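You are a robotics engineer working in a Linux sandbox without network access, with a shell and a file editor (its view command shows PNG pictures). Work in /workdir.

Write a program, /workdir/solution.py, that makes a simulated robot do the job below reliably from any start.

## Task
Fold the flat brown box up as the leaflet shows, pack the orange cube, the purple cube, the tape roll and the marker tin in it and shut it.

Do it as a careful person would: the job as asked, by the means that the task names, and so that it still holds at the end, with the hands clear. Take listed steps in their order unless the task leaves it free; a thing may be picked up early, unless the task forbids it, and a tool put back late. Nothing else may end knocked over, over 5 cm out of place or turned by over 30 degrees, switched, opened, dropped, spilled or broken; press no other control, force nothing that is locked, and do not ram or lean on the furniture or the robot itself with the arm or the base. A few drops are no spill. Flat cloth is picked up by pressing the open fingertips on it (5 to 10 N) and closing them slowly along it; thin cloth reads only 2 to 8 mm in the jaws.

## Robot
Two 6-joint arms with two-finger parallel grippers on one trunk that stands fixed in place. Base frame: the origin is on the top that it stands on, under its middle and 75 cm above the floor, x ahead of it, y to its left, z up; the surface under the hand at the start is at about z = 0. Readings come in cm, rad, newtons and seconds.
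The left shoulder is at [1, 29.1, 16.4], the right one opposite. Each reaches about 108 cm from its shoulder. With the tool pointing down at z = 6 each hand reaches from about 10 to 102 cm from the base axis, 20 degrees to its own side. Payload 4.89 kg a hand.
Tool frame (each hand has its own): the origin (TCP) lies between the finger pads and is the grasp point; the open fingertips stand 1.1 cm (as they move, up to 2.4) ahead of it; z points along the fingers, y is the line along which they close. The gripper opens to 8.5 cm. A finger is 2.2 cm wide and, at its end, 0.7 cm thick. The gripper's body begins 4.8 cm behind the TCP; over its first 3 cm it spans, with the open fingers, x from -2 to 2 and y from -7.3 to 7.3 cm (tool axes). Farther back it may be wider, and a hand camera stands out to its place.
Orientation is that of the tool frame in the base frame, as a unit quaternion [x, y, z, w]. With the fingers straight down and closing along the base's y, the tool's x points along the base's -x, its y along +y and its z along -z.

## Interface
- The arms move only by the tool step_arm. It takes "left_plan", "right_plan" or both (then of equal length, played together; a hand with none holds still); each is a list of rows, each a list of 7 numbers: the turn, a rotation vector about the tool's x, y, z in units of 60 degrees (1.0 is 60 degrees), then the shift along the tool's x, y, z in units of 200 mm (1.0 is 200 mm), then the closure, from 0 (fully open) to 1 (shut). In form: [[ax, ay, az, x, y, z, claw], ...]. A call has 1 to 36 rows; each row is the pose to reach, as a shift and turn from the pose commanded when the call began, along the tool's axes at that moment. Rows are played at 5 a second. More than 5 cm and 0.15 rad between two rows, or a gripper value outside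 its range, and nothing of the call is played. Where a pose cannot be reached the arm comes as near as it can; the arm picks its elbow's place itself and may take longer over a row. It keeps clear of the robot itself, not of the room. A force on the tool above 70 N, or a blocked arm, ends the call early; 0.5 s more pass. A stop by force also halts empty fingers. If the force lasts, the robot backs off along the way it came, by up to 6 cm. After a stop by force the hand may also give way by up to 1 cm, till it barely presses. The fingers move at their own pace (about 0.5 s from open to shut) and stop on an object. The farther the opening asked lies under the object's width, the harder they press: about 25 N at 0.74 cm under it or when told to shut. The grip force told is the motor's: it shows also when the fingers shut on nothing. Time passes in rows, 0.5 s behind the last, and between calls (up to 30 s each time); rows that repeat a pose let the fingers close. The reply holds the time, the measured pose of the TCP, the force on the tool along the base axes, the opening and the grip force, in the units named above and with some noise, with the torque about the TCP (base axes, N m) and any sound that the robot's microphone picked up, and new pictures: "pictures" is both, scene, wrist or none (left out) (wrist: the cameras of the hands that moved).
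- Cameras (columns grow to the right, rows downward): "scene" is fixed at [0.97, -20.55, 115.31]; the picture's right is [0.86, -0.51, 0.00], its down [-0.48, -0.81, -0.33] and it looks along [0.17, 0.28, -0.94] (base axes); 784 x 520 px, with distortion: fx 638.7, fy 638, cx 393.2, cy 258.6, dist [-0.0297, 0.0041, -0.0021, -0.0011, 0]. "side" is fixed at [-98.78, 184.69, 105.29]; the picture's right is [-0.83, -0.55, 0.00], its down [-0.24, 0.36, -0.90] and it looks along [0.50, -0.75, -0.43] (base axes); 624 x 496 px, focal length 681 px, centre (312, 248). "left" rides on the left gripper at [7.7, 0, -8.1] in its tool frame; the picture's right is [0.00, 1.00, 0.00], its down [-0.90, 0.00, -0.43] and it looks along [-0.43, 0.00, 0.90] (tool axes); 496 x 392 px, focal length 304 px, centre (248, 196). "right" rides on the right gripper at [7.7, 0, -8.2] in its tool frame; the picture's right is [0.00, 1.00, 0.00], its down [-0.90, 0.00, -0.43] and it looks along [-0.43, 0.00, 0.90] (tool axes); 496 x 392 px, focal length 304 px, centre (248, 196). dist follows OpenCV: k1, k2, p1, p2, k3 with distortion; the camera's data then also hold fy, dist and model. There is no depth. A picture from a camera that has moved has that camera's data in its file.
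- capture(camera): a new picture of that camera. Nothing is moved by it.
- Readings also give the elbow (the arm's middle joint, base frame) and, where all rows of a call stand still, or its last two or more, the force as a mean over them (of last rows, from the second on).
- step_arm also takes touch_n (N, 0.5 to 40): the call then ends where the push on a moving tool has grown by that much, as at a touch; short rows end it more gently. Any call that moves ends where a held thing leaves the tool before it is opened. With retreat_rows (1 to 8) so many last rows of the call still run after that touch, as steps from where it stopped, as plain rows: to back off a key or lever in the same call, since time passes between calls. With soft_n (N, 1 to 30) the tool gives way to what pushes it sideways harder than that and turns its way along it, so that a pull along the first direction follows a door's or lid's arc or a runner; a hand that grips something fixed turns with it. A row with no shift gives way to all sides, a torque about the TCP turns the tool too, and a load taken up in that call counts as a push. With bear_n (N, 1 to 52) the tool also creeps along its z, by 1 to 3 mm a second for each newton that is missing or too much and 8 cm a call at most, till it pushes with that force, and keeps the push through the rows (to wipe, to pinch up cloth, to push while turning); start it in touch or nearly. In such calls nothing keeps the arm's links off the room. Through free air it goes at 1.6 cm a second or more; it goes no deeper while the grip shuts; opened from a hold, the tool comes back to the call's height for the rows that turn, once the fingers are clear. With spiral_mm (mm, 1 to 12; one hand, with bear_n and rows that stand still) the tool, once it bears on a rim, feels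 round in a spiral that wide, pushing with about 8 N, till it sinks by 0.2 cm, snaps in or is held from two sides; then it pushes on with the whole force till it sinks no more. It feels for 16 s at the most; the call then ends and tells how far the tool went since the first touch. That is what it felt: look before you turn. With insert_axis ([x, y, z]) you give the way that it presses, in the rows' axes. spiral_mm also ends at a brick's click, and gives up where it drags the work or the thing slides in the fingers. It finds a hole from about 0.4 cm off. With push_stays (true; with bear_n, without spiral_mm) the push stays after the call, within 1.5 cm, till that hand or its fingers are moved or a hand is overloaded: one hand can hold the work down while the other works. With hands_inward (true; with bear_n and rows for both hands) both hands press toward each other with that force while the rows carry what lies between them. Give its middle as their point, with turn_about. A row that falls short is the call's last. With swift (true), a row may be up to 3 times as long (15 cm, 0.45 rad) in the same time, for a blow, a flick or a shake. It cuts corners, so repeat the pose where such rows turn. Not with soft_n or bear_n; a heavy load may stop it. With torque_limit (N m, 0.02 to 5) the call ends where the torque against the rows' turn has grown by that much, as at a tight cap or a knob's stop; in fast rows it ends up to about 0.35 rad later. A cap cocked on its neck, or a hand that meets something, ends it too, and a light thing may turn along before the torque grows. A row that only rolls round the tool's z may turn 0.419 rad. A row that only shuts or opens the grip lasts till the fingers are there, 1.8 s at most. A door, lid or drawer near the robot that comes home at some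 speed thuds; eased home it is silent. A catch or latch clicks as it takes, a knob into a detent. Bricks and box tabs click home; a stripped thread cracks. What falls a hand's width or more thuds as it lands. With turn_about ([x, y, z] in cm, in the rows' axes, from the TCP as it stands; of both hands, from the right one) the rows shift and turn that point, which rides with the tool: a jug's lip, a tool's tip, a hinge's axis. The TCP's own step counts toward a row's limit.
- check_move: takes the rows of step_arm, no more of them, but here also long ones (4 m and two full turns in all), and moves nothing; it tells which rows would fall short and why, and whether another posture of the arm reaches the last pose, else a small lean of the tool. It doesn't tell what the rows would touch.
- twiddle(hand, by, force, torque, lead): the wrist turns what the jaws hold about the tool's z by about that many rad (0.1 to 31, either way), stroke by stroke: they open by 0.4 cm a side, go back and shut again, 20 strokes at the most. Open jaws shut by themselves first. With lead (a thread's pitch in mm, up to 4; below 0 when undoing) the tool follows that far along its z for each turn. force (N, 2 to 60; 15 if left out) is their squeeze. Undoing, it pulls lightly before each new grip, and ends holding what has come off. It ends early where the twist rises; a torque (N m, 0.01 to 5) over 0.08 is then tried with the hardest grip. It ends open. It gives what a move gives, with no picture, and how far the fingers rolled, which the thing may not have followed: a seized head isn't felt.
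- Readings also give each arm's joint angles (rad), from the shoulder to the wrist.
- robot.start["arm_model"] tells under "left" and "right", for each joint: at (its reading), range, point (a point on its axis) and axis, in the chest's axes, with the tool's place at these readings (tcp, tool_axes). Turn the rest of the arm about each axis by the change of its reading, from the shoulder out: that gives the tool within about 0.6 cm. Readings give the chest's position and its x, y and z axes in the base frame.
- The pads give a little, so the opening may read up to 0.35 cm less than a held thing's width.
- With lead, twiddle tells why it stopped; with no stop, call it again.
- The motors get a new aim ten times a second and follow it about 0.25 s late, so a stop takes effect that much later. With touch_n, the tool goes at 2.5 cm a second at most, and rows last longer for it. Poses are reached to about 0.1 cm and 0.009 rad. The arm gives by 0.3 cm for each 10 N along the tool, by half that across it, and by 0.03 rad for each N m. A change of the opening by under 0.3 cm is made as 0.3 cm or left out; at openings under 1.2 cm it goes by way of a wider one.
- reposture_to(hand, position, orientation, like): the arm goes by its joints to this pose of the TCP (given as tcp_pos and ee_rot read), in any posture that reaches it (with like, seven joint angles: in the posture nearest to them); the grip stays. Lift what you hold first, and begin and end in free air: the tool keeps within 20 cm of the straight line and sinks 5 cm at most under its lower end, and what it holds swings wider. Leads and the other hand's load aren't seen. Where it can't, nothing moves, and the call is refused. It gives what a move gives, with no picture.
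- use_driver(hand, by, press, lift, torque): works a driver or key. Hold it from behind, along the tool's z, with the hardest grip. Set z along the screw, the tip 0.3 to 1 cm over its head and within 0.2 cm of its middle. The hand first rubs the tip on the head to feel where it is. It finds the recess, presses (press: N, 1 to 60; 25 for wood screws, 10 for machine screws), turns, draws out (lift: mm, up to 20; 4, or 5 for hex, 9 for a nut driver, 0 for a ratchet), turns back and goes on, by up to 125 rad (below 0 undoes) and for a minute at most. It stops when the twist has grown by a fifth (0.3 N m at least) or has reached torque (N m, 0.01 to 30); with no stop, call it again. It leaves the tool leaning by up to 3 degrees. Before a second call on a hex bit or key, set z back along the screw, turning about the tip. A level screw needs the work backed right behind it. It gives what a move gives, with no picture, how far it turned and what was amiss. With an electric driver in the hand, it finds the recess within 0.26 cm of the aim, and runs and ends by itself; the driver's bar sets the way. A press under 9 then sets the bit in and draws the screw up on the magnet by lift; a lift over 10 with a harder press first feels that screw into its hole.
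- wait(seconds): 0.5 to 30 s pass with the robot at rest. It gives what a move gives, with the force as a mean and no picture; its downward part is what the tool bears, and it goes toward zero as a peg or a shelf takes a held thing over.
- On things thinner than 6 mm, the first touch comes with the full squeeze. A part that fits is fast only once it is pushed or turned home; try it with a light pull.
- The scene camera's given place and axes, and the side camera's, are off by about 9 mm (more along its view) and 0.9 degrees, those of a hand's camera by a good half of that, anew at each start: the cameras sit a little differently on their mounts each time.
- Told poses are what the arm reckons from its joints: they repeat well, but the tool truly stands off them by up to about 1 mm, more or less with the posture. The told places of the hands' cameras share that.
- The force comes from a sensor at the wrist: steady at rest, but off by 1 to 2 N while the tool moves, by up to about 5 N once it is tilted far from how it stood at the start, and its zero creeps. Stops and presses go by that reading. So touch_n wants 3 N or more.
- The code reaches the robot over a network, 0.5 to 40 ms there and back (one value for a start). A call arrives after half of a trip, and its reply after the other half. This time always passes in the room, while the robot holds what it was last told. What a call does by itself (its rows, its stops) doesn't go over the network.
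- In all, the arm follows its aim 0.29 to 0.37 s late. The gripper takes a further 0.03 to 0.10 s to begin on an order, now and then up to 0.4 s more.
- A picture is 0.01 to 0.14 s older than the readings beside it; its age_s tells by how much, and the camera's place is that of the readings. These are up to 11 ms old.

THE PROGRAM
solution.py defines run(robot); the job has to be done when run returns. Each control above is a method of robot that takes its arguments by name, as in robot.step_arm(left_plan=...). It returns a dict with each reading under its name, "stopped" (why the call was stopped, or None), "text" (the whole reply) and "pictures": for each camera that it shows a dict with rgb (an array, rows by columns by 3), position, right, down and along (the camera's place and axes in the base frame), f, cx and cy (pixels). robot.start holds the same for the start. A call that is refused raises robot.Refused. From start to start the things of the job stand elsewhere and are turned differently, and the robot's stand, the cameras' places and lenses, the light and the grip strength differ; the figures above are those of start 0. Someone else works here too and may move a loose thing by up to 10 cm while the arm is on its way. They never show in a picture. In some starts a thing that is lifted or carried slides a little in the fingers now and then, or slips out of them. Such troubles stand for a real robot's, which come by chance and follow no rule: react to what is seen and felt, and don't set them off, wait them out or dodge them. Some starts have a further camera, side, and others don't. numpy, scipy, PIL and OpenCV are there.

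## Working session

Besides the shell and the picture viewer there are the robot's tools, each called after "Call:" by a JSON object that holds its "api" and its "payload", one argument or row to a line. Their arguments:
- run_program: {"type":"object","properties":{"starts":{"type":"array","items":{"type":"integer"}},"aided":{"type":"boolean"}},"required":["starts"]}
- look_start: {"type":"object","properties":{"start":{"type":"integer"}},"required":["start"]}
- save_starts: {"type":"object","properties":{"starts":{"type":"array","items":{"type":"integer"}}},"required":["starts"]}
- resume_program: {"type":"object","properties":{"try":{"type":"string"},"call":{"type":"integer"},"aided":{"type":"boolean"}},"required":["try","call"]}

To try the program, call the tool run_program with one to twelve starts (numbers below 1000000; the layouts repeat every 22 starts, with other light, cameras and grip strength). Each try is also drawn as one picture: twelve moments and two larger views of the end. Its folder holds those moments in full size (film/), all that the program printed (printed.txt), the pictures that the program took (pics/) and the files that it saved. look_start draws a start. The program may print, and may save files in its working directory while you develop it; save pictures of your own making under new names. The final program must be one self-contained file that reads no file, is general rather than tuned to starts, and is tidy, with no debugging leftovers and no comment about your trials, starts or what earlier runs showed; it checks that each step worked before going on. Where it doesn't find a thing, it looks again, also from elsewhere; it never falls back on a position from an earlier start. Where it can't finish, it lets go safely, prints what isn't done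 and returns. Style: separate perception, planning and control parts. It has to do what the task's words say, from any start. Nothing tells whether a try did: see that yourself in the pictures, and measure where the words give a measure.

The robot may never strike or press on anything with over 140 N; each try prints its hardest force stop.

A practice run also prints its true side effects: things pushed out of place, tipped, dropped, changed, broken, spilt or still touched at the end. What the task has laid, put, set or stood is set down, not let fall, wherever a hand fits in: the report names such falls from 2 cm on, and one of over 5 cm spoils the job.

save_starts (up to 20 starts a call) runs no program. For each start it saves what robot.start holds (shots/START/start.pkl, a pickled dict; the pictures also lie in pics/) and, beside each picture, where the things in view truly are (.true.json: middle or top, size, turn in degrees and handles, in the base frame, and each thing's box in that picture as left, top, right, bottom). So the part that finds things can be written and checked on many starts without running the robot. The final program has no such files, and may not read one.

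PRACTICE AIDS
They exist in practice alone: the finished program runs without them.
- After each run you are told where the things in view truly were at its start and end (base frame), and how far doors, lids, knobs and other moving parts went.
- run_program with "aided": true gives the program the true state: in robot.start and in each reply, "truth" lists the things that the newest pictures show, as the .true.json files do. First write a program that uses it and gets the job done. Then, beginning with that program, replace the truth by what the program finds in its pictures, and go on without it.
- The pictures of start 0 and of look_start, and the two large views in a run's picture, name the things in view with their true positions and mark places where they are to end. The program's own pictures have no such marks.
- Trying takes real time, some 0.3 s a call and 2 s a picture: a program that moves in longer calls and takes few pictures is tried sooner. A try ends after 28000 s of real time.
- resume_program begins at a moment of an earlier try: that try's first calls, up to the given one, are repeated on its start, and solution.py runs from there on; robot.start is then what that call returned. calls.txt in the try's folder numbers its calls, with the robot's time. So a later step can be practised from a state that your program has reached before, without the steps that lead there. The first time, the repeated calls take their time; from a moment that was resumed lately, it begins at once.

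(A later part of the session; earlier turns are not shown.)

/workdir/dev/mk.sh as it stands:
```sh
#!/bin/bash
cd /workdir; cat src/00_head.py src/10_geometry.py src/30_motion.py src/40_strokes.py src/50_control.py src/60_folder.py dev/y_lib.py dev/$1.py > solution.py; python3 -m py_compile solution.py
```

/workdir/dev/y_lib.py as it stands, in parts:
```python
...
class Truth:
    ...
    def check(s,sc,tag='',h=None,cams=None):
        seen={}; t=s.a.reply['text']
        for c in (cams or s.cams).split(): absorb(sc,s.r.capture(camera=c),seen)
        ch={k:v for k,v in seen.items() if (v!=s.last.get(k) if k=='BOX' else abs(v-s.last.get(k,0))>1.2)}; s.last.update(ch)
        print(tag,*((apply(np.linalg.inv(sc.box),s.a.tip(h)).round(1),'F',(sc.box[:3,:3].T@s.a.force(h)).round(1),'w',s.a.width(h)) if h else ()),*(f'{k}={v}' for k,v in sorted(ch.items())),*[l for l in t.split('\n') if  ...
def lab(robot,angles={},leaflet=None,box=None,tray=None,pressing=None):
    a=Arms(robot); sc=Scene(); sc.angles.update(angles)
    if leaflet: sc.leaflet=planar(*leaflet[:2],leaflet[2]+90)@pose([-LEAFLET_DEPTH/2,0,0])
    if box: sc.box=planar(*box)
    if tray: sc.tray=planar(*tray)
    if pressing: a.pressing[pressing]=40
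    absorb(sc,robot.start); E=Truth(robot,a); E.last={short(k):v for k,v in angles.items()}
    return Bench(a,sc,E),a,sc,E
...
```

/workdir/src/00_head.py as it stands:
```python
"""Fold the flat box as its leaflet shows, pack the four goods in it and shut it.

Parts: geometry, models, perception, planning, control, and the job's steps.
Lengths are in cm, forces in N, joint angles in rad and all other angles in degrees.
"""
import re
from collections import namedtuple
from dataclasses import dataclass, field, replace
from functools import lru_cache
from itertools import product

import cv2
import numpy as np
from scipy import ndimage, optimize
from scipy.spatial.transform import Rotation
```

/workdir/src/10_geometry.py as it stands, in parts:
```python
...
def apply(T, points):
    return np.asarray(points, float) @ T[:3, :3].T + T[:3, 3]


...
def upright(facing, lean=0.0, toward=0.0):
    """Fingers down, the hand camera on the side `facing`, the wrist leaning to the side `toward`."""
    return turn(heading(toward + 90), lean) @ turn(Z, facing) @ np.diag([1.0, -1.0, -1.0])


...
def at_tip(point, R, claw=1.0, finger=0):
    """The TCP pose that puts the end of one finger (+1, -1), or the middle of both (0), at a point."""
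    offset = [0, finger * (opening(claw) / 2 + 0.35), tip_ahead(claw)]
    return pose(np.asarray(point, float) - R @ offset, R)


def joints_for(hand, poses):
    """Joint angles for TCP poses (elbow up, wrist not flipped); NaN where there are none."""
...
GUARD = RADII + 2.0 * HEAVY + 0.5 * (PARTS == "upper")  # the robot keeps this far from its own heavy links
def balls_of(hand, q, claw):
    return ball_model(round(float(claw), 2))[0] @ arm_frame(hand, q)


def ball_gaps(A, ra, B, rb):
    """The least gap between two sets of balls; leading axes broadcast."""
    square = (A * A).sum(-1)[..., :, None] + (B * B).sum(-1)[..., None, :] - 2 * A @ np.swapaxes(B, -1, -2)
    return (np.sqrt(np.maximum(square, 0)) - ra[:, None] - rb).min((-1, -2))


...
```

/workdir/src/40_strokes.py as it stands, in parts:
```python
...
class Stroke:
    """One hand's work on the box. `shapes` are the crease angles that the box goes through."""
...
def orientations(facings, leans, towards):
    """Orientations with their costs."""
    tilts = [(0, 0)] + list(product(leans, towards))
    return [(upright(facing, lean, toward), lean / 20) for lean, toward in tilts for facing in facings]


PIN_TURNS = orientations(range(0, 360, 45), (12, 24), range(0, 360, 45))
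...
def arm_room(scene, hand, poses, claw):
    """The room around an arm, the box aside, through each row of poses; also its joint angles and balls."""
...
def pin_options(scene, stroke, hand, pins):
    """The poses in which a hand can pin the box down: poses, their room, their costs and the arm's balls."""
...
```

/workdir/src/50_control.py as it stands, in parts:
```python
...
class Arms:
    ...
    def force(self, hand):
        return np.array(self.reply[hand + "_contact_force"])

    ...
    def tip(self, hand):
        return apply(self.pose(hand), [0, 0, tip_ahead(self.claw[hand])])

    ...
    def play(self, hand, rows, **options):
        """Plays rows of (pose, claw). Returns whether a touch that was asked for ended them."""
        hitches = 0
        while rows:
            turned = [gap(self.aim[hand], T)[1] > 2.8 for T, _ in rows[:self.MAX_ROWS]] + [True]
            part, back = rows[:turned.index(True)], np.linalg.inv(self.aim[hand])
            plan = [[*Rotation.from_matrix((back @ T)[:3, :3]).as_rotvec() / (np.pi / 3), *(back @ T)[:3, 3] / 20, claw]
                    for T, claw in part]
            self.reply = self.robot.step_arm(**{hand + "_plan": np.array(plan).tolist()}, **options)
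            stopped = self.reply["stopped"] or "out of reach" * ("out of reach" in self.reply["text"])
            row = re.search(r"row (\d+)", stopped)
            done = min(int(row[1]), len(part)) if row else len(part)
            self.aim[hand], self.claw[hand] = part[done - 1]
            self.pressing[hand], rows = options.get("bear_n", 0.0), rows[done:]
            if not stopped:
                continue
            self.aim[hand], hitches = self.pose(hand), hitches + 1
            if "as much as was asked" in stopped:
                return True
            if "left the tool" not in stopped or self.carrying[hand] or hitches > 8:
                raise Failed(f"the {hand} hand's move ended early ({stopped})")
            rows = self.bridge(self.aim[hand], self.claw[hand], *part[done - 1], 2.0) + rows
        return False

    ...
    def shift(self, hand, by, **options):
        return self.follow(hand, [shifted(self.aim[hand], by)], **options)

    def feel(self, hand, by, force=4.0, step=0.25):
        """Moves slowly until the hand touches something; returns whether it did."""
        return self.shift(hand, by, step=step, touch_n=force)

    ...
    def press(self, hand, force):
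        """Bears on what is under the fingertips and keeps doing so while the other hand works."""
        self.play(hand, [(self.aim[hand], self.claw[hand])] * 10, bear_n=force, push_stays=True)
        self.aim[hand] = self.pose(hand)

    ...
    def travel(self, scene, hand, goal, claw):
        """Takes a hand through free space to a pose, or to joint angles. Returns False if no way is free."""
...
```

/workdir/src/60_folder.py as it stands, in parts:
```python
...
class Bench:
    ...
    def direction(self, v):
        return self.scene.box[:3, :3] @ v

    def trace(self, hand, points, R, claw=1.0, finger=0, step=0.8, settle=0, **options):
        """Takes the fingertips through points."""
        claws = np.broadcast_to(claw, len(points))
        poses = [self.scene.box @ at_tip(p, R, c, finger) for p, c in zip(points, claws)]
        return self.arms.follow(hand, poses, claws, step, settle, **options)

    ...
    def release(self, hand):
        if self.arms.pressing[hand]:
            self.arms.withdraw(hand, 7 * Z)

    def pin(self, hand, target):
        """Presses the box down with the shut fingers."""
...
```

View /workdir/view/c.png

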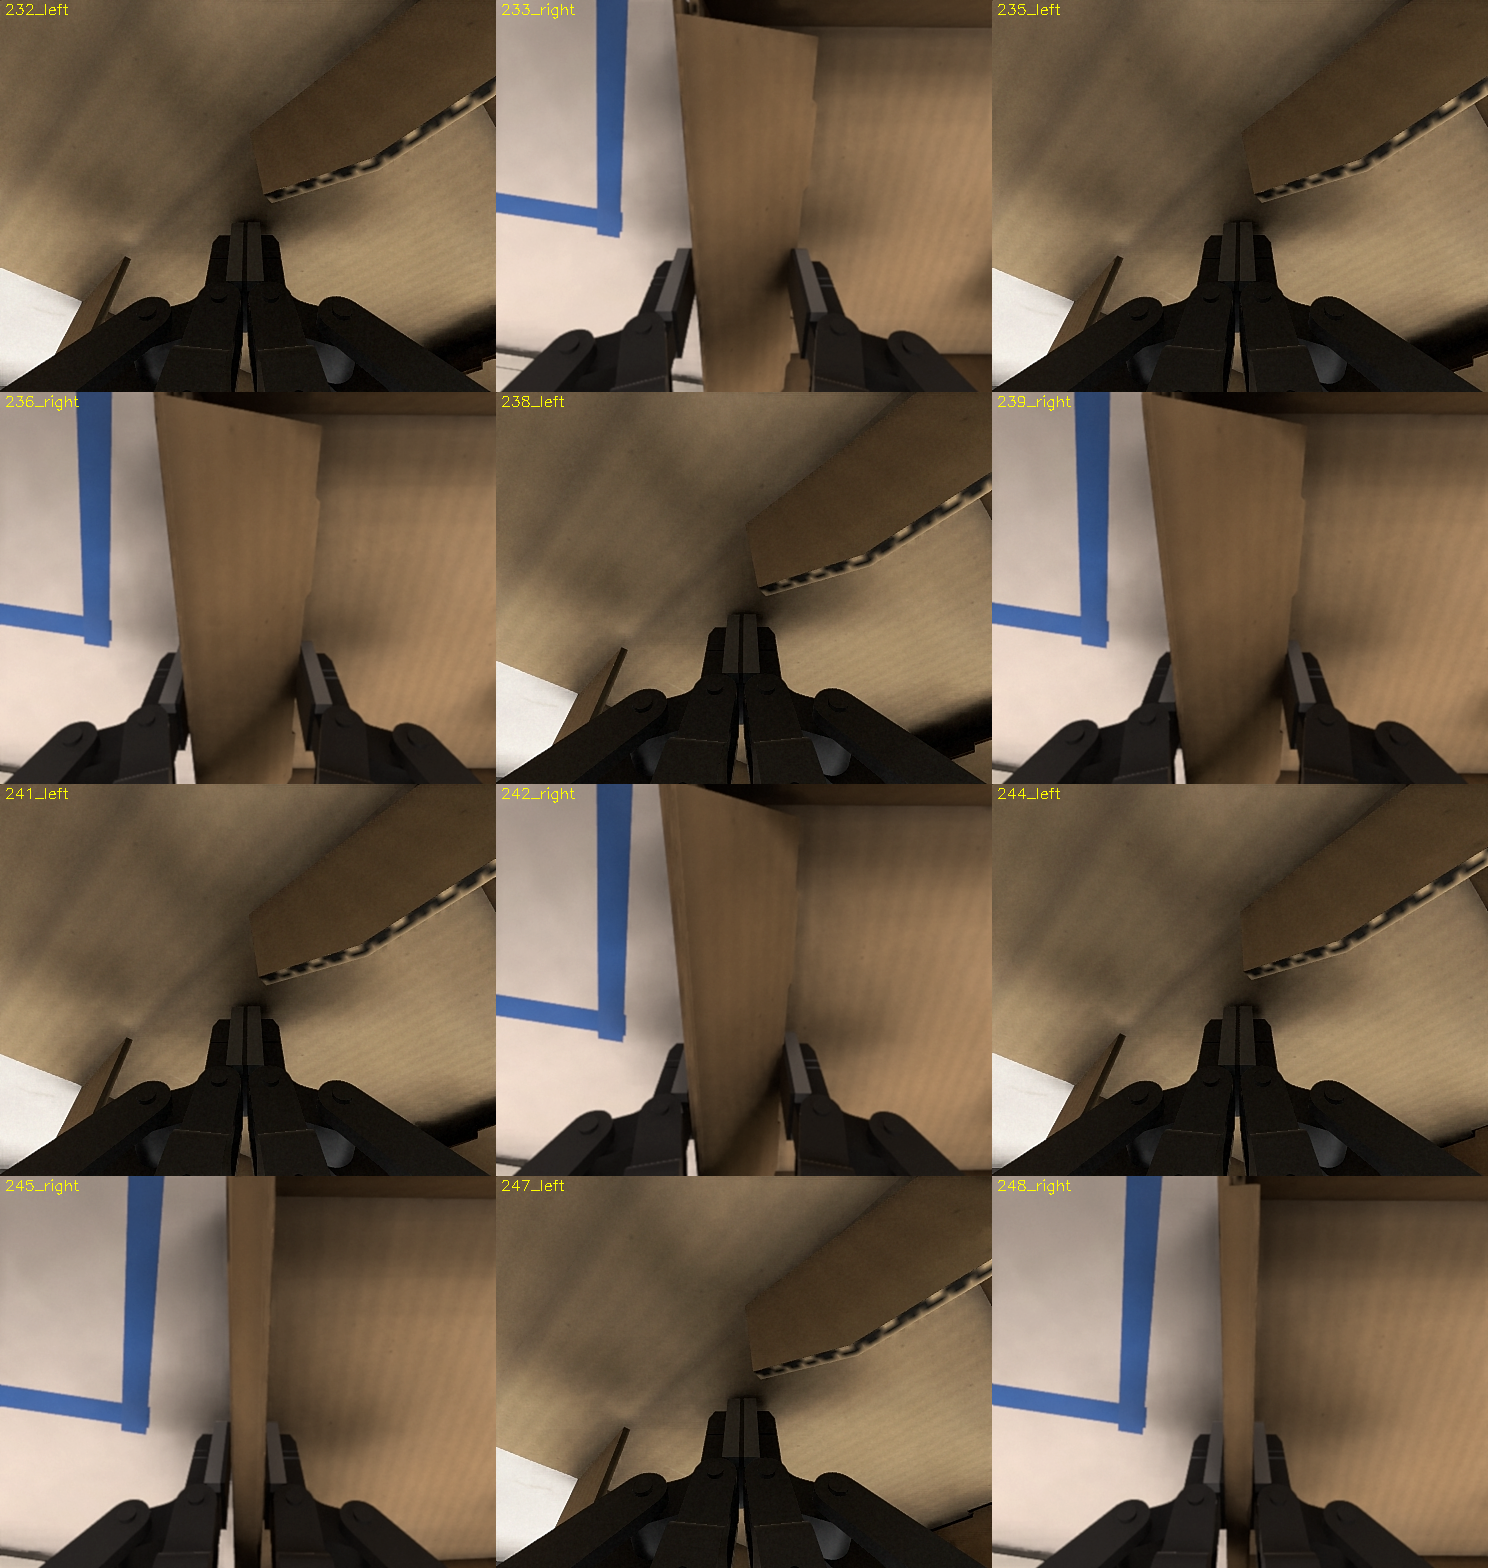

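```bash
cd /workdir; cat > dev/x7.py <<'E'
def said(a): return [l for l in a.reply['text'].split('\n') if not l.startswith(('left','right','chest','time'))]
def run(robot):
    ang={'right side':80,'left side':79.5,'right front ear':82.6,'left front ear':85,'right back ear':83,'left back ear':85}
    B,a,sc,E=lab(robot,ang,(50.8,-22.8,-93),(27.9,0.05,11),pressing='left'); h='right'; R=upright(270); x=-6
    B.release('left'); poses,room,costs,balls=pin_options(sc,Stroke('x','x',[],1,(),[ang]),'left',[(-3,5,.3)])
    ap=ball_gaps(balls,GUARD,balls_of(h,joints_for(h,sc.box@at_tip((x,-11,6),R)),1),GUARD); j=np.argmax(np.minimum(np.minimum(ap,room),3)-costs)
    B.pin('left',poses[j])
    print(a.travel(sc,h,sc.box@at_tip((x,-22.5,8),R),1.0))
    def bear():
        a.feel(h,B.direction(1.9*Y),5,.15)
        for k in range(5):
            a.shift(h,B.direction(.2*Y),settle=2)
            if a.force(h)@B.direction(-Y)>9: break
        E.check(sc,'bear',h)
        return apply(np.linalg.inv(sc.box),apply(a.aim[h],[0,0,2.36]))
    B.trace(h,[(x,-22.45,.8)],R,step=2); a.feel(h,-1.5*Z); a.shift(h,.1*Z)
    p=bear(); mid=p+4.65*Y; z0=p[2]
    arc=[mid+4.65*(-Y*c+Z*s) for c,s,_ in map(heading,range(0,71,5))]
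    B.trace(h,arc,R); E.check(sc,'inner up',h)
    B.trace(h,[arc[-1]+[0,-2,.5],(x,-23,4),(x,-22.5,z0+.3)],R,step=1.5); E.check(sc,'inner free',h)
    print(B.trace(h,[(x,-17.6,z0+.3),(x,-17.6,z0)],R,touch_n=20)); E.check(sc,'under',h)
    p=bear(); mid=p+5.4*Y
    B.trace(h,[mid+5.4*(-Y*c+Z*s) for c,s,_ in map(heading,range(0,81,5))],R); E.check(sc,'lift80',h)
    B.trace(h,[mid+5.4*(-Y*c+Z*s) for c,s,_ in map(heading,range(85,96,5))],R); E.check(sc,'lift95',h)
    a.press(h,30); E.check(sc,'top',h)
    g='left'; B.release(g); best=None
    for Rg,cost in PIN_TURNS:
        P=np.array([at_tip(q,Rg) for q in [(5.5,-6.5,10),(5.5,-6,5),(5.5,-8.2,2.3)]])
        room,_,balls=arm_room(sc,g,(sc.box@P)[None],1.0); ap=ball_gaps(balls[0],GUARD,a.balls(h),GUARD).min()
        s=min(room[0],ap,3)-2*cost-(abs(Rg[0,1])<.9)
        if best is None or s>best[0]: best=(s,room,ap,Rg)
    print(best); Rg=best[3]; half=1.1*abs(Rg[1,0])+.63*abs(Rg[1,1])
    print(a.travel(sc,g,sc.box@at_tip((5.5,-6.5,11),Rg),1.0)); E.check(sc,'over',g)
E
dev/mk.sh x7
```

```text
(no output)
```

Call:
{"api": "resume_program", "payload": {
  "try": "026_start11",
  "call": 140,
  "aided": true
}}

```text
start 11: the program crashed; ended at 262 s after 8 calls; force stops 1, the hardest at 70 N; side effects: parcel is still touched; picture: runs/039_start11/film.png
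truly, at the start (base frame, cm): flat brown box middle [9.6, -22.1, 0.2], turned 10.0 degrees; orange cube middle [13.2, -61.8, 2.1], turned -40.0 degrees; flat brown box inside top [9.6, -22.0, 0.3], turned 10.0 degrees; purple cube middle [19.5, -68.7, 2.1], turned -52.0 degrees; tape roll middle [5.4, -68.9, 1.4], turned -47.0 degrees; marker tin middle [11.8, -75.8, 1.9], turned -47.0 degrees; flat box leaflet middle [49.2, -23.0, 13.3], turned -90.0 degrees; small white box middle [48.1, 10.1, 3.4], turned -90.0 degrees; mailer box lid middle [74.0, -39.7, 7.5], turned to -0.0 degrees (shut 0.0, open 125.0); violet test lamp middle [43.6, -83.6, 4.2], turned 142.0 degrees; flat brown box right back ear middle [19.1, -7.8, 0.2], turned to 0.0 degrees (shut 90.0, open 0.0); large mailer box middle [77.2, -39.8, 4.1], turned -91.0 degrees; flat brown box right side middle [21.3, -20.0, 0.2], turned to 0.0 degrees (shut 90.0, open 0.0); test lamp switch middle [41.7, -86.1, 3.0], turned to 7.0 degrees (shut -7.0, open 7.0); flat brown box right lid wing middle [15.9, 4.1, 0.2], turned to 0.0 degrees (shut 90.0, open 0.0); flat brown box right front ear middle [23.5, -32.3, 0.2], turned to -0.0 degrees (shut 90.0, open 0.0)
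truly, at the end (base frame, cm): flat brown box middle [27.8, 0.0, 0.2], turned 11.0 degrees; orange cube middle [13.2, -61.8, 2.1], turned -40.0 degrees; flat brown box inside top [27.8, 0.2, 0.3], turned 11.0 degrees; purple cube middle [19.5, -68.7, 2.1], turned -52.0 degrees; tape roll middle [5.4, -68.9, 1.4], turned -47.0 degrees; marker tin middle [11.8, -75.8, 1.9], turned -47.0 degrees; flat brown box left back ear middle [19.0, 8.3, 3.1], turned to 84.9 degrees (shut 90.0, open 0.0); flat brown box inner wall middle [31.2, -17.7, 0.2], turned to -0.0 degrees (shut 90.0, open 0.0); flat brown box back wall middle [25.5, 12.2, 0.2], turned to 0.2 degrees (shut 90.0, open 0.0); flat brown box left side middle [18.1, -1.8, 2.6], turned to 79.5 degrees (shut 90.0, open 0.0); flat brown box wall top middle [30.7, -15.0, 0.2], turned to -0.0 degrees (shut 90.0, open 0.0); flat brown box right back ear middle [32.9, 11.1, 3.1], turned to 82.8 degrees (shut 90.0, open 0.0); flat brown box front wall middle [30.2, -12.2, 0.2], turned to 0.0 degrees (shut 90.0, open 0.0); flat brown box left front ear middle [22.8, -11.0, 3.1], turned to 84.9 degrees (shut 90.0, open 0.0); flat brown box right side middle [37.5, 1.8, 2.6], turned to 80.1 degrees (shut 90.0, open 0.0); flat brown box right front ear middle [36.5, -8.5, 3.1], turned to 82.4 degrees (shut 90.0, open 0.0)
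truly, parts that move: mailer box lid turns from 0 (shut) to 125 (open) degrees: -0 at the start, -0 to -0 on the way, -0 at the end; flat brown box right back ear turns from 90 (shut) to 0 (open) degrees: 0 at the start, 0 to 82.8 on the way, 82.8 at the end; flat brown box right side turns from 90 (shut) to 0 (open) degrees: 0 at the start, 0 to 80.1 on the way, 80.1 at the end; test lamp switch turns from -7 (shut) to 7 (open) degrees: 7 at the start, 7 to 7 on the way, 7 at the end; flat brown box right lid wing turns from 90 (shut) to 0 (open) degrees: 0 at the start, 0 to 0 on the way, 0 at the end; flat brown box right front ear turns from 90 (shut) to 0 (open) degrees: -0 at the start, -0 to 82.4 on the way, 82.4 at the end; flat brown box back wall turns from 90 (shut) to 0 (open) degrees: 0.2 at the start, 0 to 0.2 on the way, 0.2 at the end; flat brown box left back ear turns from 90 (shut) to 0 (open) degrees: 84.9 at the start, 84.9 to 84.9 on the way, 84.9 at the end
True
Traceback (most recent call last):
  File "solution.py", line 929, in run
    B.trace(h,[(x,-22.45,.8)],R,step=2); a.feel(h,-1.5*Z); a.shift(h,.1*Z)
                                         ~~~~~~^^^^^^^^^^
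  File "solution.py", line 711, in feel
    return self.shift(hand, by, step=step, touch_n=force)
           ~~~~~~~~~~^^^^^^^^^^^^^^^^^^^^^^^^^^^^^^^^^^^^
  File "solution.py", line 707, in shift
    return self.follow(hand, [shifted(self.aim[hand], by)], **options)
           ~~~~~~~~~~~^^^^^^^^^^^^^^^^^^^^^^^^^^^^^^^^^^^^^^^^^^^^^^^^
  File "solution.py", line 704, in follow
    return self.play(hand, rows[1:] + rows[-1:] * settle, **options)
           ~~~~~~~~~^^^^^^^^^^^^^^^^^^^^^^^^^^^^^^^^^^^^^^^^^^^^^^^^
  File "solution.py", line 687, in play
    raise Failed(f"the {hand} hand's move ended early ({stopped})")
<run_path>.Failed: the right hand's move ended early (stopped in row 6 (right hand): the force on the tool passed its limit at 70 N (the readings are from after the stop); the commanded pose is now the measured one)
```

```bash
cd /workdir; python3 - <<'E'
s=open('src/50_control.py').read()
s=s.replace('''            if "as much as was asked" in stopped:
                return True''','''            if "as much as was asked" in stopped or ("touch_n" in options and "passed its limit" in stopped):
                return True''')
s=s.replace("def feel(self, hand, by, force=4.0, step=0.25):","def feel(self, hand, by, force=4.0, step=0.12):")
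open('src/50_control.py','w').write(s)
s=open('dev/x7.py').read()
s=s.replace("B.trace(h,[(x,-22.45,.8)],R,step=2); a.feel(h,-1.5*Z); a.shift(h,.1*Z)","B.trace(h,[(x,-22.45,.5)],R,step=2,settle=1); a.feel(h,-1.*Z); print(B.tip(h),a.force(h)); a.shift(h,.1*Z)")
open('dev/x7.py','w').write(s)
E
tail -9 runs/039_start11/calls.txt; dev/mk.sh x7
```

```text
140 245.8 s step_arm
141 247.4 s step_arm
142 249.8 s step_arm
143 251.2 s step_arm
144 252.8 s step_arm
145 255.5 s step_arm
146 259.3 s step_arm
147 260.7 s step_arm
148 262.4 s step_arm
```

Call:
{"api": "resume_program", "payload": {
  "try": "026_start11",
  "call": 140,
  "aided": true
}}

```text
start 11: the program ran to its end; ended at 295 s after 44 calls; force stops 0; side effects: parcel inner is still touched; picture: runs/040_start11/film.png
truly, at the start (base frame, cm): flat brown box middle [9.6, -22.1, 0.2], turned 10.0 degrees; orange cube middle [13.2, -61.8, 2.1], turned -40.0 degrees; flat brown box inside top [9.6, -22.0, 0.3], turned 10.0 degrees; purple cube middle [19.5, -68.7, 2.1], turned -52.0 degrees; tape roll middle [5.4, -68.9, 1.4], turned -47.0 degrees; marker tin middle [11.8, -75.8, 1.9], turned -47.0 degrees; flat box leaflet middle [49.2, -23.0, 13.3], turned -90.0 degrees; small white box middle [48.1, 10.1, 3.4], turned -90.0 degrees; mailer box lid middle [74.0, -39.7, 7.5], turned to -0.0 degrees (shut 0.0, open 125.0); violet test lamp middle [43.6, -83.6, 4.2], turned 142.0 degrees; flat brown box right back ear middle [19.1, -7.8, 0.2], turned to 0.0 degrees (shut 90.0, open 0.0); large mailer box middle [77.2, -39.8, 4.1], turned -91.0 degrees; flat brown box right side middle [21.3, -20.0, 0.2], turned to 0.0 degrees (shut 90.0, open 0.0); test lamp switch middle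 [41.7, -86.1, 3.0], turned to 7.0 degrees (shut -7.0, open 7.0); flat brown box right lid wing middle [15.9, 4.1, 0.2], turned to 0.0 degrees (shut 90.0, open 0.0); flat brown box right front ear middle [23.5, -32.3, 0.2], turned to -0.0 degrees (shut 90.0, open 0.0)
truly, at the end (base frame, cm): flat brown box middle [27.9, -0.1, 0.2], turned 11.0 degrees; orange cube middle [13.2, -61.8, 2.1], turned -40.0 degrees; flat brown box inside top [27.9, 0.1, 0.3], turned 11.0 degrees; purple cube middle [19.5, -68.7, 2.1], turned -52.0 degrees; tape roll middle [5.4, -68.9, 1.4], turned -47.0 degrees; marker tin middle [11.8, -75.8, 1.9], turned -47.0 degrees; flat brown box left front ear middle [22.8, -11.0, 3.1], turned to 84.9 degrees (shut 90.0, open 0.0); flat brown box inner wall middle [30.3, -12.9, 0.4], turned to 154.7 degrees (shut 90.0, open 0.0); flat brown box wall top middle [30.7, -15.0, 0.3], turned to 25.1 degrees (shut 90.0, open 0.0); flat brown box front wall middle [30.2, -12.3, 0.1], turned to 0.0 degrees (shut 90.0, open 0.0); flat brown box right front ear middle [36.6, -8.6, 3.1], turned to 82.4 degrees (shut 90.0, open 0.0); flat brown box right side middle [37.6, 1.7, 2.7], turned to 80.1 degrees (shut 90.0, open 0.0); flat brown box left side middle [18.2, -1.9, 2.7], turned to 79.4 degrees (shut 90.0, open 0.0); flat brown box right back ear middle [33.0, 11.0, 3.2], turned to 82.7 degrees (shut 90.0, open 0.0); small white box middle [48.1, 10.1, 3.4], turned -90.0 degrees; flat brown box left back ear middle [19.1, 8.3, 3.2], turned to 84.9 degrees (shut 90.0, open 0.0)
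truly, parts that move: mailer box lid turns from 0 (shut) to 125 (open) degrees: -0 at the start, -0 to -0 on the way, -0 at the end; flat brown box right back ear turns from 90 (shut) to 0 (open) degrees: 0 at the start, 0 to 82.8 on the way, 82.7 at the end; flat brown box right side turns from 90 (shut) to 0 (open) degrees: 0 at the start, 0 to 80.1 on the way, 80.1 at the end; test lamp switch turns from -7 (shut) to 7 (open) degrees: 7 at the start, 7 to 7 on the way, 7 at the end; flat brown box right lid wing turns from 90 (shut) to 0 (open) degrees: 0 at the start, 0 to 0 on the way, 0 at the end; flat brown box right front ear turns from 90 (shut) to 0 (open) degrees: -0 at the start, -0 to 82.4 on the way, 82.4 at the end; flat brown box back wall turns from 90 (shut) to 0 (open) degrees: 0.2 at the start, -0.1 to 0.3 on the way, -0.1 at the end; flat brown box left back ear turns from 90 (shut) to 0 (open) degrees: 84.9 at the start, 84.9 to 84.9 on the way, 84.9 at the end
True
[ -6.05 -22.5    0.04] [-0.5  0.4  0.4]
bear [ -5.9 -21.8   0.2] F [  1.8 -14.8  -0.1] w 0.0 BOX=(27.8, 0.0, 0.1, 11.0, 0)
inner up [ -5.9 -18.5   5. ] F [-4.2 -7.8 12.6] w 0.0 inner=62.1 rim=6.9
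inner free [ -6.1 -22.4   0.4] F [-0.   0.3 -0.1] w 0.0 BOX=(27.9, 0.0, 0.1, 11.0, 0) inner=27.9 rim=0.3
True
under [ -6.2 -21.1   0.4] F [-0.4  0.7  0.1] w 0.0
bear [ -6.  -20.1   0.5] F [-0.6 -2.8  1.7] w 0.0 inner=44.0 rim=5.0
lift80 [ -6.1 -15.7   5.8] F [ 0.5 -4.5  1. ] w 0.0 front=23.7 inner=64.2 rim=12.9
lift95 [ -6.1 -14.2   5.8] F [-0.4 -4.1  2. ] w 0.0 front=29.2 inner=81.1
top [ -6.1 -14.    1.6] F [-0.6  0.3  4.5] w 0.0 front=-0.0 inner=147.0 rim=8.9
(np.float64(2.6396317732216197), array([5.77]), np.float64(2.6396317732216197), array([[ 0.,  1.,  0.],
       [ 1., -0.,  0.],
       [ 0.,  0., -1.]]))
True
over [ 5.6 -6.4 10.9] F [ 0.4 -0.1  0.7] w 0.0 BOX=(27.9, -0.1, 0.2, 11.0, 0) inner=154.7 rim=25.1
```

```bash
cd /workdir; python3 - <<'E'
s=open('dev/x7.py').read()
s=s.replace("range(0,71,5))]","range(0,106,5))]").replace("arc[-1]+[0,-2,.5],(x,-23,4)","arc[-1]+[0,-.5,1.2],(x,-22,6)")
s=s.replace("print(B.trace(h,[(x,-17.6,z0+.3),(x,-17.6,z0)],R,touch_n=20))","print(B.trace(h,[(x,-21,z0),(x,-18.5,z0+1.),(x,-17.6,z0+1.),(x,-17.6,z0)],R,step=.6))")
open('dev/x7.py','w').write(s)
E
dev/mk.sh x7
```

```text
(no output)
```

Call:
{"api": "resume_program", "payload": {
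  "try": "026_start11",
  "call": 140,
  "aided": true
}}

```text
start 11: the program ran to its end; ended at 297 s after 43 calls; force stops 0; side effects: parcel inner is still touched; picture: runs/041_start11/film.png
truly, at the start (base frame, cm): flat brown box middle [9.6, -22.1, 0.2], turned 10.0 degrees; orange cube middle [13.2, -61.8, 2.1], turned -40.0 degrees; flat brown box inside top [9.6, -22.0, 0.3], turned 10.0 degrees; purple cube middle [19.5, -68.7, 2.1], turned -52.0 degrees; tape roll middle [5.4, -68.9, 1.4], turned -47.0 degrees; marker tin middle [11.8, -75.8, 1.9], turned -47.0 degrees; flat box leaflet middle [49.2, -23.0, 13.3], turned -90.0 degrees; small white box middle [48.1, 10.1, 3.4], turned -90.0 degrees; mailer box lid middle [74.0, -39.7, 7.5], turned to -0.0 degrees (shut 0.0, open 125.0); violet test lamp middle [43.6, -83.6, 4.2], turned 142.0 degrees; flat brown box right back ear middle [19.1, -7.8, 0.2], turned to 0.0 degrees (shut 90.0, open 0.0); large mailer box middle [77.2, -39.8, 4.1], turned -91.0 degrees; flat brown box right side middle [21.3, -20.0, 0.2], turned to 0.0 degrees (shut 90.0, open 0.0); test lamp switch middle [41.7, -86.1, 3.0], turned to 7.0 degrees (shut -7.0, open 7.0); flat brown box right lid wing middle [15.9, 4.1, 0.2], turned to 0.0 degrees (shut 90.0, open 0.0); flat brown box right front ear middle [23.5, -32.3, 0.2], turned to -0.0 degrees (shut 90.0, open 0.0)
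truly, at the end (base frame, cm): flat brown box middle [27.9, 0.0, 0.2], turned 11.0 degrees; orange cube middle [13.2, -61.8, 2.1], turned -40.0 degrees; flat brown box inside top [27.9, 0.1, 0.3], turned 11.0 degrees; purple cube middle [19.5, -68.7, 2.1], turned -52.0 degrees; tape roll middle [5.4, -68.9, 1.4], turned -47.0 degrees; marker tin middle [11.8, -75.8, 1.9], turned -47.0 degrees; flat brown box left front ear middle [23.1, -10.8, 3.0], turned to 87.7 degrees (shut 90.0, open 0.0); flat brown box inner wall middle [29.7, -9.7, 5.5], turned to 101.6 degrees (shut 90.0, open 0.0); flat brown box wall top middle [30.2, -12.0, 5.0], turned to 9.3 degrees (shut 90.0, open 0.0); flat brown box front wall middle [30.0, -10.8, 2.4], turned to 64.6 degrees (shut 90.0, open 0.0); flat brown box right front ear middle [36.4, -8.4, 3.0], turned to 85.2 degrees (shut 90.0, open 0.0); flat brown box left side middle [18.4, -1.8, 2.7], turned to 83.7 degrees (shut 90.0, open 0.0); flat brown box right side middle [37.4, 1.8, 2.7], turned to 83.8 degrees (shut 90.0, open 0.0); flat brown box right back ear middle [32.8, 11.0, 2.9], turned to 82.7 degrees (shut 90.0, open 0.0); flat brown box left back ear middle [19.3, 8.3, 2.9], turned to 84.9 degrees (shut 90.0, open 0.0); small white box middle [48.1, 10.1, 3.4], turned -90.0 degrees
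truly, parts that move: mailer box lid turns from 0 (shut) to 125 (open) degrees: -0 at the start, -0 to -0 on the way, -0 at the end; flat brown box right back ear turns from 90 (shut) to 0 (open) degrees: 0 at the start, 0 to 82.8 on the way, 82.7 at the end; flat brown box right side turns from 90 (shut) to 0 (open) degrees: 0 at the start, 0 to 83.8 on the way, 83.8 at the end; test lamp switch turns from -7 (shut) to 7 (open) degrees: 7 at the start, 7 to 7 on the way, 7 at the end; flat brown box right lid wing turns from 90 (shut) to 0 (open) degrees: 0 at the start, 0 to 0 on the way, 0 at the end; flat brown box right front ear turns from 90 (shut) to 0 (open) degrees: -0 at the start, -0 to 85.2 on the way, 85.2 at the end; flat brown box back wall turns from 90 (shut) to 0 (open) degrees: 0.2 at the start, 0 to 0.3 on the way, 0.2 at the end; flat brown box left back ear turns from 90 (shut) to 0 (open) degrees: 84.9 at the start, 84.9 to 84.9 on the way, 84.9 at the end
True
[ -5.98 -22.5    0.04] [-0.6 -0.4 -0.1]
bear [ -5.9 -21.8   0.2] F [ -0.2 -14.4   0.3] w 0.0 BOX=(27.8, 0.0, 0.1, 11.0, 0)
inner up [ -6.  -15.4   5.1] F [-3.7  0.8 14.6] w 0.0 BOX=(27.9, 0.0, 0.1, 11.0, 0) inner=100.4 rim=3.8
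inner free [ -6.  -22.5   0.4] F [-0.2  0.1  0.5] w 0.0 inner=49.1 rim=0.8
False
under [ -6.  -17.6   1.3] F [-11.   -8.2  36.5] w 0.0 inner=81.3 rim=-0.9
bear [ -5.9 -16.8   1.5] F [ -0.6 -11.3   6.1] w 0.0 inner=85.9 rim=3.9
lift80 [ -5.9 -12.1   6.7] F [ 0.8 -2.3  0.6] w 0.0 front=54.5 inner=80.7 rim=7.3
lift95 [ -5.9 -10.7   6.7] F [ 0.3 -2.3  1.9] w 0.0 RFE=83.8 front=65.5 inner=82.7
top [ -5.9 -10.5   5.9] F [-7.  -0.6 28.1] w 0.0 LFE=86.8 front=64.3 inner=97.2 rim=9.3
(np.float64(0.8468590581708868), array([6.06]), np.float64(2.0468590581708868), array([[ 0.  ,  1.  , -0.  ],
       [ 0.98, -0.  , -0.21],
       [-0.21, -0.  , -0.98]]))
True
over [ 5.5 -6.5 11. ] F [-0.6 -0.1  0.9] w 0.0 BOX=(27.9, 0.0, 0.2, 11.0, 0) Lside=83.6 RFE=85.2 Rside=83.7 inner=101.6
```

```bash
cd /workdir; cat > dev/x8.py <<'E'
def said(a): return [l for l in a.reply['text'].split('\n') if not l.startswith(('left','right','chest','time'))]
def run(robot):
    ang={'right side':80,'left side':79.5,'right front ear':82.6,'left front ear':85,'right back ear':83,'left back ear':85,'front':47,'inner':23}
    B,a,sc,E=lab(robot,ang,(50.8,-22.8,-93),(27.9,0,11),pressing='left'); h='right'; g='left'; best=[]
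    for sx in (1,-1):
      for R,c1 in orientations((0,180),(10,),(0,180)):
        PA=np.array([at_tip(q,R) for q in [(5*sx,-17,7.5),(5*sx,-6.8,6),(5*sx,-8.4,2.2)]])
        ra,_,ba=arm_room(sc,h,(sc.box@PA)[None],1.0)
        if ra[0]<0: continue
        for Rg,c2 in PIN_TURNS:
            P=np.array([at_tip(q,Rg) for q in [(-6*sx,-9.7,5.5),(-6*sx,-9.7,10)]])
            rb,_,bb=arm_room(sc,g,(sc.box@P)[None],1.0); ap=ball_gaps(bb[0][:,None],GUARD,ba[0][None,1:],GUARD).min()
            if rb[0]>0: best.append((min(ra[0],rb[0],ap,3)-2*c1-2*c2,sx,R,Rg,ra,rb,ap))
    best=max(best,key=lambda b:b[0]); print(best); _,sx,R,Rg=best[:4]; x=5*sx
    B.release('left'); poses,room,costs,balls=pin_options(sc,Stroke('x','x',[],1,(),[ang]),'left',[(-3*sx,5,.3),(-5*sx,3,.3)])
    ap=ball_gaps(balls,GUARD,balls_of(h,joints_for(h,sc.box@at_tip((x,-6.8,6),R)),1),GUARD); j=np.argmax(np.minimum(np.minimum(ap,room),3)-costs)
    B.pin('left',poses[j])
    print(a.travel(sc,h,sc.box@at_tip((x,-18.5,12),R),1.0))
    B.trace(h,[(x,-17,7.5)],R,1.0,step=2); E.check(sc,'behind',h)
    B.trace(h,[(x,-12,8),(x,-10.7,8.4)],R); E.check(sc,'p2',h)
    arc=lambda t:(x,-10.2+3.4*np.sin(np.radians(t))-0.5*np.cos(np.radians(t)),5.6+3.0*np.cos(np.radians(t))+.3*np.sin(np.radians(t)))
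    B.trace(h,[arc(t) for t in range(15,96,10)],R); E.check(sc,'arc',h)
    B.release(g); E.check(sc,'unpinned',h)
    print(a.travel(sc,g,sc.box@at_tip((-6*sx,-10.2,10),Rg),1.0))
    B.trace(g,[(-6*sx,-10.2,6.4)],Rg,step=2); print(a.feel(g,-1.5*Z)); E.check(sc,'touch',g)
    a.press(g,35); E.check(sc,'top',g)
    for y,z in [(-5.8,5.2),(-5.8,4.2),(-6.3,3.2),(-7.2,2.4),(-7.8,2.2),(-8.2,2.2),(-8.5,2.2),(-8.7,2.2)]:
        B.trace(h,[(x,y,z)],R,step=.4,settle=2); E.check(sc,'roll',h); print(B.tip(g).round(2),a.force(g),said(a))
        if np.linalg.norm(a.force(h))>25: break
E
dev/mk.sh x8
```

```text
(no output)
```

Call:
{"api": "resume_program", "payload": {
  "try": "026_start11",
  "call": 162,
  "aided": true
}}

```text
start 11: the program ran to its end; ended at 310 s after 38 calls; force stops 0; side effects: parcel roll is still touched; parcel inner is still touched; picture: runs/042_start11/film.png
truly, at the start (base frame, cm): flat brown box middle [9.6, -22.1, 0.2], turned 10.0 degrees; orange cube middle [13.2, -61.8, 2.1], turned -40.0 degrees; flat brown box inside top [9.6, -22.0, 0.3], turned 10.0 degrees; purple cube middle [19.5, -68.7, 2.1], turned -52.0 degrees; tape roll middle [5.4, -68.9, 1.4], turned -47.0 degrees; marker tin middle [11.8, -75.8, 1.9], turned -47.0 degrees; flat box leaflet middle [49.2, -23.0, 13.3], turned -90.0 degrees; small white box middle [48.1, 10.1, 3.4], turned -90.0 degrees; mailer box lid middle [74.0, -39.7, 7.5], turned to -0.0 degrees (shut 0.0, open 125.0); violet test lamp middle [43.6, -83.6, 4.2], turned 142.0 degrees; flat brown box right back ear middle [19.1, -7.8, 0.2], turned to 0.0 degrees (shut 90.0, open 0.0); large mailer box middle [77.2, -39.8, 4.1], turned -91.0 degrees; flat brown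 box right side middle [21.3, -20.0, 0.2], turned to 0.0 degrees (shut 90.0, open 0.0); test lamp switch middle [41.7, -86.1, 3.0], turned to 7.0 degrees (shut -7.0, open 7.0); flat brown box right lid wing middle [15.9, 4.1, 0.2], turned to 0.0 degrees (shut 90.0, open 0.0); flat brown box right front ear middle [23.5, -32.3, 0.2], turned to -0.0 degrees (shut 90.0, open 0.0)
truly, at the end (base frame, cm): flat brown box middle [27.7, -0.1, 0.3], turned 13.0 degrees; orange cube middle [13.2, -61.8, 2.1], turned -40.0 degrees; flat brown box inside top [27.6, 0.1, 0.4], turned 13.0 degrees; purple cube middle [19.5, -68.7, 2.1], turned -52.0 degrees; tape roll middle [5.4, -68.9, 1.4], turned -47.0 degrees; marker tin middle [11.8, -75.8, 1.9], turned -47.0 degrees; flat brown box left front ear middle [23.1, -11.0, 3.0], turned to 89.4 degrees (shut 90.0, open 0.0); flat brown box right front ear middle [36.4, -8.0, 3.0], turned to 89.4 degrees (shut 90.0, open 0.0); flat brown box inner wall middle [29.4, -7.8, 4.2], turned to 107.6 degrees (shut 90.0, open 0.0); flat brown box wall top middle [29.8, -9.8, 5.5], turned to 23.6 degrees (shut 90.0, open 0.0); flat brown box front wall middle [29.8, -9.8, 2.7], turned to 88.9 degrees (shut 90.0, open 0.0); flat brown box left side middle [18.2, -2.2, 2.8], turned to 83.4 degrees (shut 90.0, open 0.0); flat brown box right side middle [37.1, 2.0, 2.8], turned to 83.4 degrees (shut 90.0, open 0.0); flat brown box left back ear middle [18.8, 8.0, 3.2], turned to 84.8 degrees (shut 90.0, open 0.0); flat box leaflet middle [50.8, -22.8, 13.3], turned -93.0 degrees; flat brown box back wall middle [25.0, 12.1, 0.4], turned to -1.0 degrees (shut 90.0, open 0.0)
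truly, parts that move: mailer box lid turns from 0 (shut) to 125 (open) degrees: -0 at the start, -0 to -0 on the way, -0 at the end; flat brown box right back ear turns from 90 (shut) to 0 (open) degrees: 0 at the start, 0 to 82.7 on the way, 82.7 at the end; flat brown box right side turns from 90 (shut) to 0 (open) degrees: 0 at the start, 0 to 83.4 on the way, 83.4 at the end; test lamp switch turns from -7 (shut) to 7 (open) degrees: 7 at the start, 7 to 7 on the way, 7 at the end; flat brown box right lid wing turns from 90 (shut) to 0 (open) degrees: 0 at the start, 0 to 0 on the way, 0 at the end; flat brown box right front ear turns from 90 (shut) to 0 (open) degrees: -0 at the start, -0 to 95.4 on the way, 89.4 at the end; flat brown box back wall turns from 90 (shut) to 0 (open) degrees: 0.5 at the start, -1 to 0.5 on the way, -1 at the end; flat brown box left back ear turns from 90 (shut) to 0 (open) degrees: 84.9 at the start, 84.8 to 84.9 on the way, 84.8 at the end
(np.float64(1.3803928031971857), -1, array([[-0.98,  0.  ,  0.17],
       [ 0.  ,  1.  , -0.  ],
       [-0.17, -0.  , -0.98]]), array([[ 1.,  0.,  0.],
       [ 0., -1.,  0.],
       [ 0.,  0., -1.]]), array([6.53]), array([5.15]), np.float64(2.3803928031971857))
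True
behind [ -4.9 -17.    7.5] F [-0.4  0.1  0. ] w 0.0 BOX=(27.8, 0.0, 0.1, 11.0, 0) rim=2.7
p2 [ -5.  -10.7   8.4] F [ 0.  -0.8 -0.4] w 0.0 RFE=86.2 front=75.4 inner=39.1 rim=4.6
arc [-4.9 -6.8  5.8] F [-0.  -2.3  4.8] w 0.0 LFE=94.8 RFE=95.4 front=91.3 inner=82.6 rim=12.9
unpinned [-4.9 -6.8  5.8] F [ 0.  -1.8  4.3] w 0.0 BOX=(27.8, 0.0, 0.2, 11.0, 0)
True
True
touch [  5.9 -10.5   5.7] F [0.4 0.1 0.8] w 0.0 BOX=(27.7, 0.1, 0.2, 12.0, 0) rim=11.5
top [  5.9 -10.7   5.3] F [-4.4  1.1 35.4] w 0.0 LFE=89.4 RFE=89.4 front=88.8 rim=14.2
roll [-4.9 -5.8  5.4] F [-0.2 -0.5  1.4] w 0.0 inner=87.7
[  5.91 -10.73   5.33] [-3.5 -0.3 32.8] []
roll [-4.9 -5.8  4.8] F [-1.1 -1.6 11. ] w 0.0 Lside=80.7 inner=96.0
[  5.93 -10.62   5.29] [-4.3  3.2 34.9] []
roll [-4.9 -6.   4.2] F [-3.1  3.2 20. ] w 0.0 Lside=81.9 Rside=81.9 inner=102.9 rim=17.2
[  5.93 -10.62   5.27] [-4.4  3.2 34.8] []
roll [-5.  -6.3  3.6] F [-4.3 13.4 25.1] w 0.0 BOX=(27.7, -0.1, 0.3, 13.0, 1) Lside=83.4 Rside=83.4 inner=107.5 rim=23.6
[  5.86 -10.62   5.26] [-1.7  0.7 33.6] []
```

```bash
cd /workdir; for r in 030 031 032 033 034; do echo == $r; cut -c1-170 runs/${r}_start11/printed.txt | grep -v '^\[\]' | tail -22; done
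```

```text
== 030
down1.0 [-0.  -9.6  1.3] F [-2.7  9.4  0.2] w 0.93 BOX=(28.0, -0.7, 0.1, 11.0, 0)
chest axes: [[1.0, 0.0, 0.0004], [0.0, 1.0, 0.0001], [-0.0004, -0.0001, 1.0]] ['stopped', 'text', 'time_s', 'chest position', 'chest axes', 'truth', 'pictures']
down0.7 [-0.  -9.6  1.2] F [-4.3  8.3  8.8] w 0.93 rim=59.4
chest axes: [[1.0, 0.0, 0.0005], [0.0, 1.0, 0.0001], [-0.0005, -0.0001, 1.0]] ['stopped', 'text', 'time_s', 'chest position', 'chest axes', 'truth', 'pictures']
open [ 0.1 -9.8  1.1] F [0.4 2.4 0.8] w 5.95 BOX=(28.0, -0.6, 0.1, 11.0, 0) front=87.5 inner=103.7 rim=42.8
up [ 0.  -9.7  9.2] F [ 0.1  0.2 -0.5] w 5.92 LFE=85.0 Lside=85.0 RFE=83.5 Rside=85.0 front=52.0 inner=73.4 rim=31.1
== 031
down [-0.  -9.6  1.2] F [-4.3  1.5  8.7] w 0.93 BOX=(28.0, -0.7, 0.1, 11.0, 0) rim=59.2
down0 [-0.  -9.6  1.2] F [-4.6 -0.7 19.8] w 0.93 BOX=(28.0, -0.6, 0.1, 11.0, 0) inner=119.5
down1 [ 0.  -9.6  1. ] F [-4.1 -1.3 23.6] w 0.93 rim=60.6
down2 [ 0.1 -9.6  0.7] F [-3.4 -1.2 23.8] w 0.93
down3 [ 0.1 -9.6  0.4] F [-1.9 -0.9 24.9] w 0.93 inner=118.2
down4 [ 0.1 -9.6  0.4] F [-4.5 -1.9 34.5] w 0.93
open [ 0.1 -9.6  0.9] F [0.1 1.6 0.3] w 6.01 front=86.9 inner=99.1 rim=44.7
up [-0.1 -9.7  8.7] F [ 0.3  0.6 -0.1] w 5.95 LFE=85.0 Lside=85.0 RFE=83.5 Rside=85.0 front=52.0 inner=73.4 rim=30.3
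== 032
 [ 0.    0.    0.    1.  ]] 2.991762013451683 2.2936356472726698
True
True
touch [ 7.9 -9.3  5.8] F [-0.7  1.2  2.1] w 0.0 BOX=(28.0, -0.8, 0.2, 11.0, 0) rim=53.4
down0 [ 7.9 -9.3  5.7] F [-1.7  0.7  6.3] w 0.0
["left joints allow a turn about the tool's z of: [1.396, -4.538]"]
down1 [ 7.8 -9.4  5.7] F [-2.7  1.9 11.2] w 0.0
["left joints allow a turn about the tool's z of: [1.396, -4.538]"]
down2 [ 7.8 -9.3  5.6] F [-4.3  1.6 17.1] w 0.0 BOX=(28.1, -0.8, 0.2, 11.0, 0) inner=118.1 rim=55.1
["left joints allow a turn about the tool's z of: [1.396, -4.538]"]
down3 [ 7.8 -9.4  5.6] F [-3.2  2.8 20.4] w 0.0 BOX=(28.1, -0.8, 0.2, 11.0, 1)
["left joints allow a turn about the tool's z of: [1.396, -4.538]"]
down4 [ 8.  -9.2  5.5] F [-4.   5.3 24.9] w 0.0 BOX=(28.1, -0.8, 0.3, 10.0, 1) Lside=88.3 Rside=88.3 inner=104.6 rim=70.2
["left joints allow a turn about the tool's z of: [1.396, -4.538]"]
down5 [ 7.9 -9.3  5.5] F [-5.1  5.5 30.4] w 0.0 BOX=(28.2, -0.7, 0.3, 10.0, 1)
["left joints allow a turn about the tool's z of: [1.396, -4.538]"]
down6 [ 7.9 -9.3  5.4] F [-6.1  4.5 34.9] w 0.0
["left joints allow a turn about the tool's z of: [1.396, -4.538]"]
pinch [ 0.  -9.6  1.4] F [ 1.5 -3.9 -0.2] w 0.96 BOX=(28.3, -0.6, 0.3, 9.0, 1) inner=108.3 rim=71.9
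off [ 0.  -9.6  1.5] F [-0.3  0.6  0. ] w 0.96 BOX=(28.0, -0.6, 0.2, 11.0, 0)
open [-0.  -9.3  1.7] F [0.1 1.1 1.4] w 4.25 BOX=(28.1, -0.9, 0.2, 11.0, 0) front=87.5 inner=97.6 rim=52.8
up [-0.1 -9.5 10.7] F [ 0.5  0.8 -0.6] w 4.25 BOX=(28.0, -0.7, 0.2, 11.0, 0) LFE=85.0 Lside=85.0 RFE=83.5 Rside=85.1 front=52.0 inner=73.4 rim=39.5
== 033
  File "<frozen runpy>", line 203, in _run_module_as_main
  File "<frozen runpy>", line 88, in _run_code
  File "solution.py", line 917, in run
    do_ear(B,'right front ear',150)
    ~~~~~~^^^^^^^^^^^^^^^^^^^^^^^^^
  File "solution.py", line 913, in do_ear
    h,w=B.take_up(ear_stroke(n,B.scene.angles,peak)); B.fold_ear(h,w,n,peak,hold); B.eyes.check(B.scene,'free')
                                                      ~~~~~~~~~~^^^^^^^^^^^^^^^^^
  File "solution.py", line 856, in fold_ear
    self.trace(hand, path[1:], way.turn)
    ~~~~~~~~~~^^^^^^^^^^^^^^^^^^^^^^^^^^
  File "solution.py", line 776, in trace
    return self.arms.follow(hand, poses, claws, step, settle, **options)
           ~~~~~~~~~~~~~~~~^^^^^^^^^^^^^^^^^^^^^^^^^^^^^^^^^^^^^^^^^^^^^
  File "solution.py", line 704, in follow
    return self.play(hand, rows[1:] + rows[-1:] * settle, **options)
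           ~~~~~~~~~^^^^^^^^^^^^^^^^^^^^^^^^^^^^^^^^^^^^^^^^^^^^^^^^
  File "solution.py", line 687, in play
    raise Failed(f"the {hand} hand's move ended early ({stopped})")
<run_path>.Failed: the right hand's move ended early (stopped in row 12 (right hand): the force on the tool passed its limit at 71 N (the readings are from after the stop
== 034
lifted [ -0.  -15.1   4.6] F [-0.  -2.8  1.9] w 0.0 BOX=(27.9, 0.1, 0.1, 11.0, 0) front=1.8 inner=91.2 rim=13.3
fold [  0.  -14.1   3.8] F [-2.5  6.4 16.3] w 0.0 front=-0.2 inner=117.4 rim=4.7
fold [  0.  -14.    2.1] F [-0.2 -0.1  4.2] w 0.0 inner=132.6 rim=9.9
fold [  0.1 -13.6   1.5] F [ 0.1 -0.2  4.9] w 0.0 BOX=(27.9, 0.0, 0.1, 11.0, 0) inner=144.6
fold [  0.1 -13.9   1.1] F [-0.   1.3  5.4] w 0.0 inner=151.6
pressed [  0.1 -13.8   0.6] F [-2.9  3.4 23.8] w 0.0 inner=154.8 rim=25.1
free [  0.  -17.1   6. ] F [0.3 0.7 0. ] w 0.0 inner=92.2 rim=11.8
edge [  0.  -16.3   0.6] F [ 0.7 -2.4  0. ] w 0.0 inner=107.6
lift20 [  0.  -15.5   2.3] F [ 0.4 -0.6 -0.1] w 0.0 front=1.6 inner=104.6
lift40 [ -0.  -14.6   4. ] F [ 0.7 -0.4 -0.6] w 0.0
lift60 [  0.1 -13.1   5.2] F [ 0.   0.  -0.3] w 0.0 inner=92.3
lift80 [  0.1 -11.3   5.8] F [-0.5 -0.   0.3] w 0.0
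up [  0.  -10.6   4.6] F [ 0.5 -0.1 -0.3] w 0.0
free [  0.  -15.4   6.9] F [ 0.7 -0.1 -0.7] w 0.0 front=-0.0 inner=74.1 rim=9.2
```

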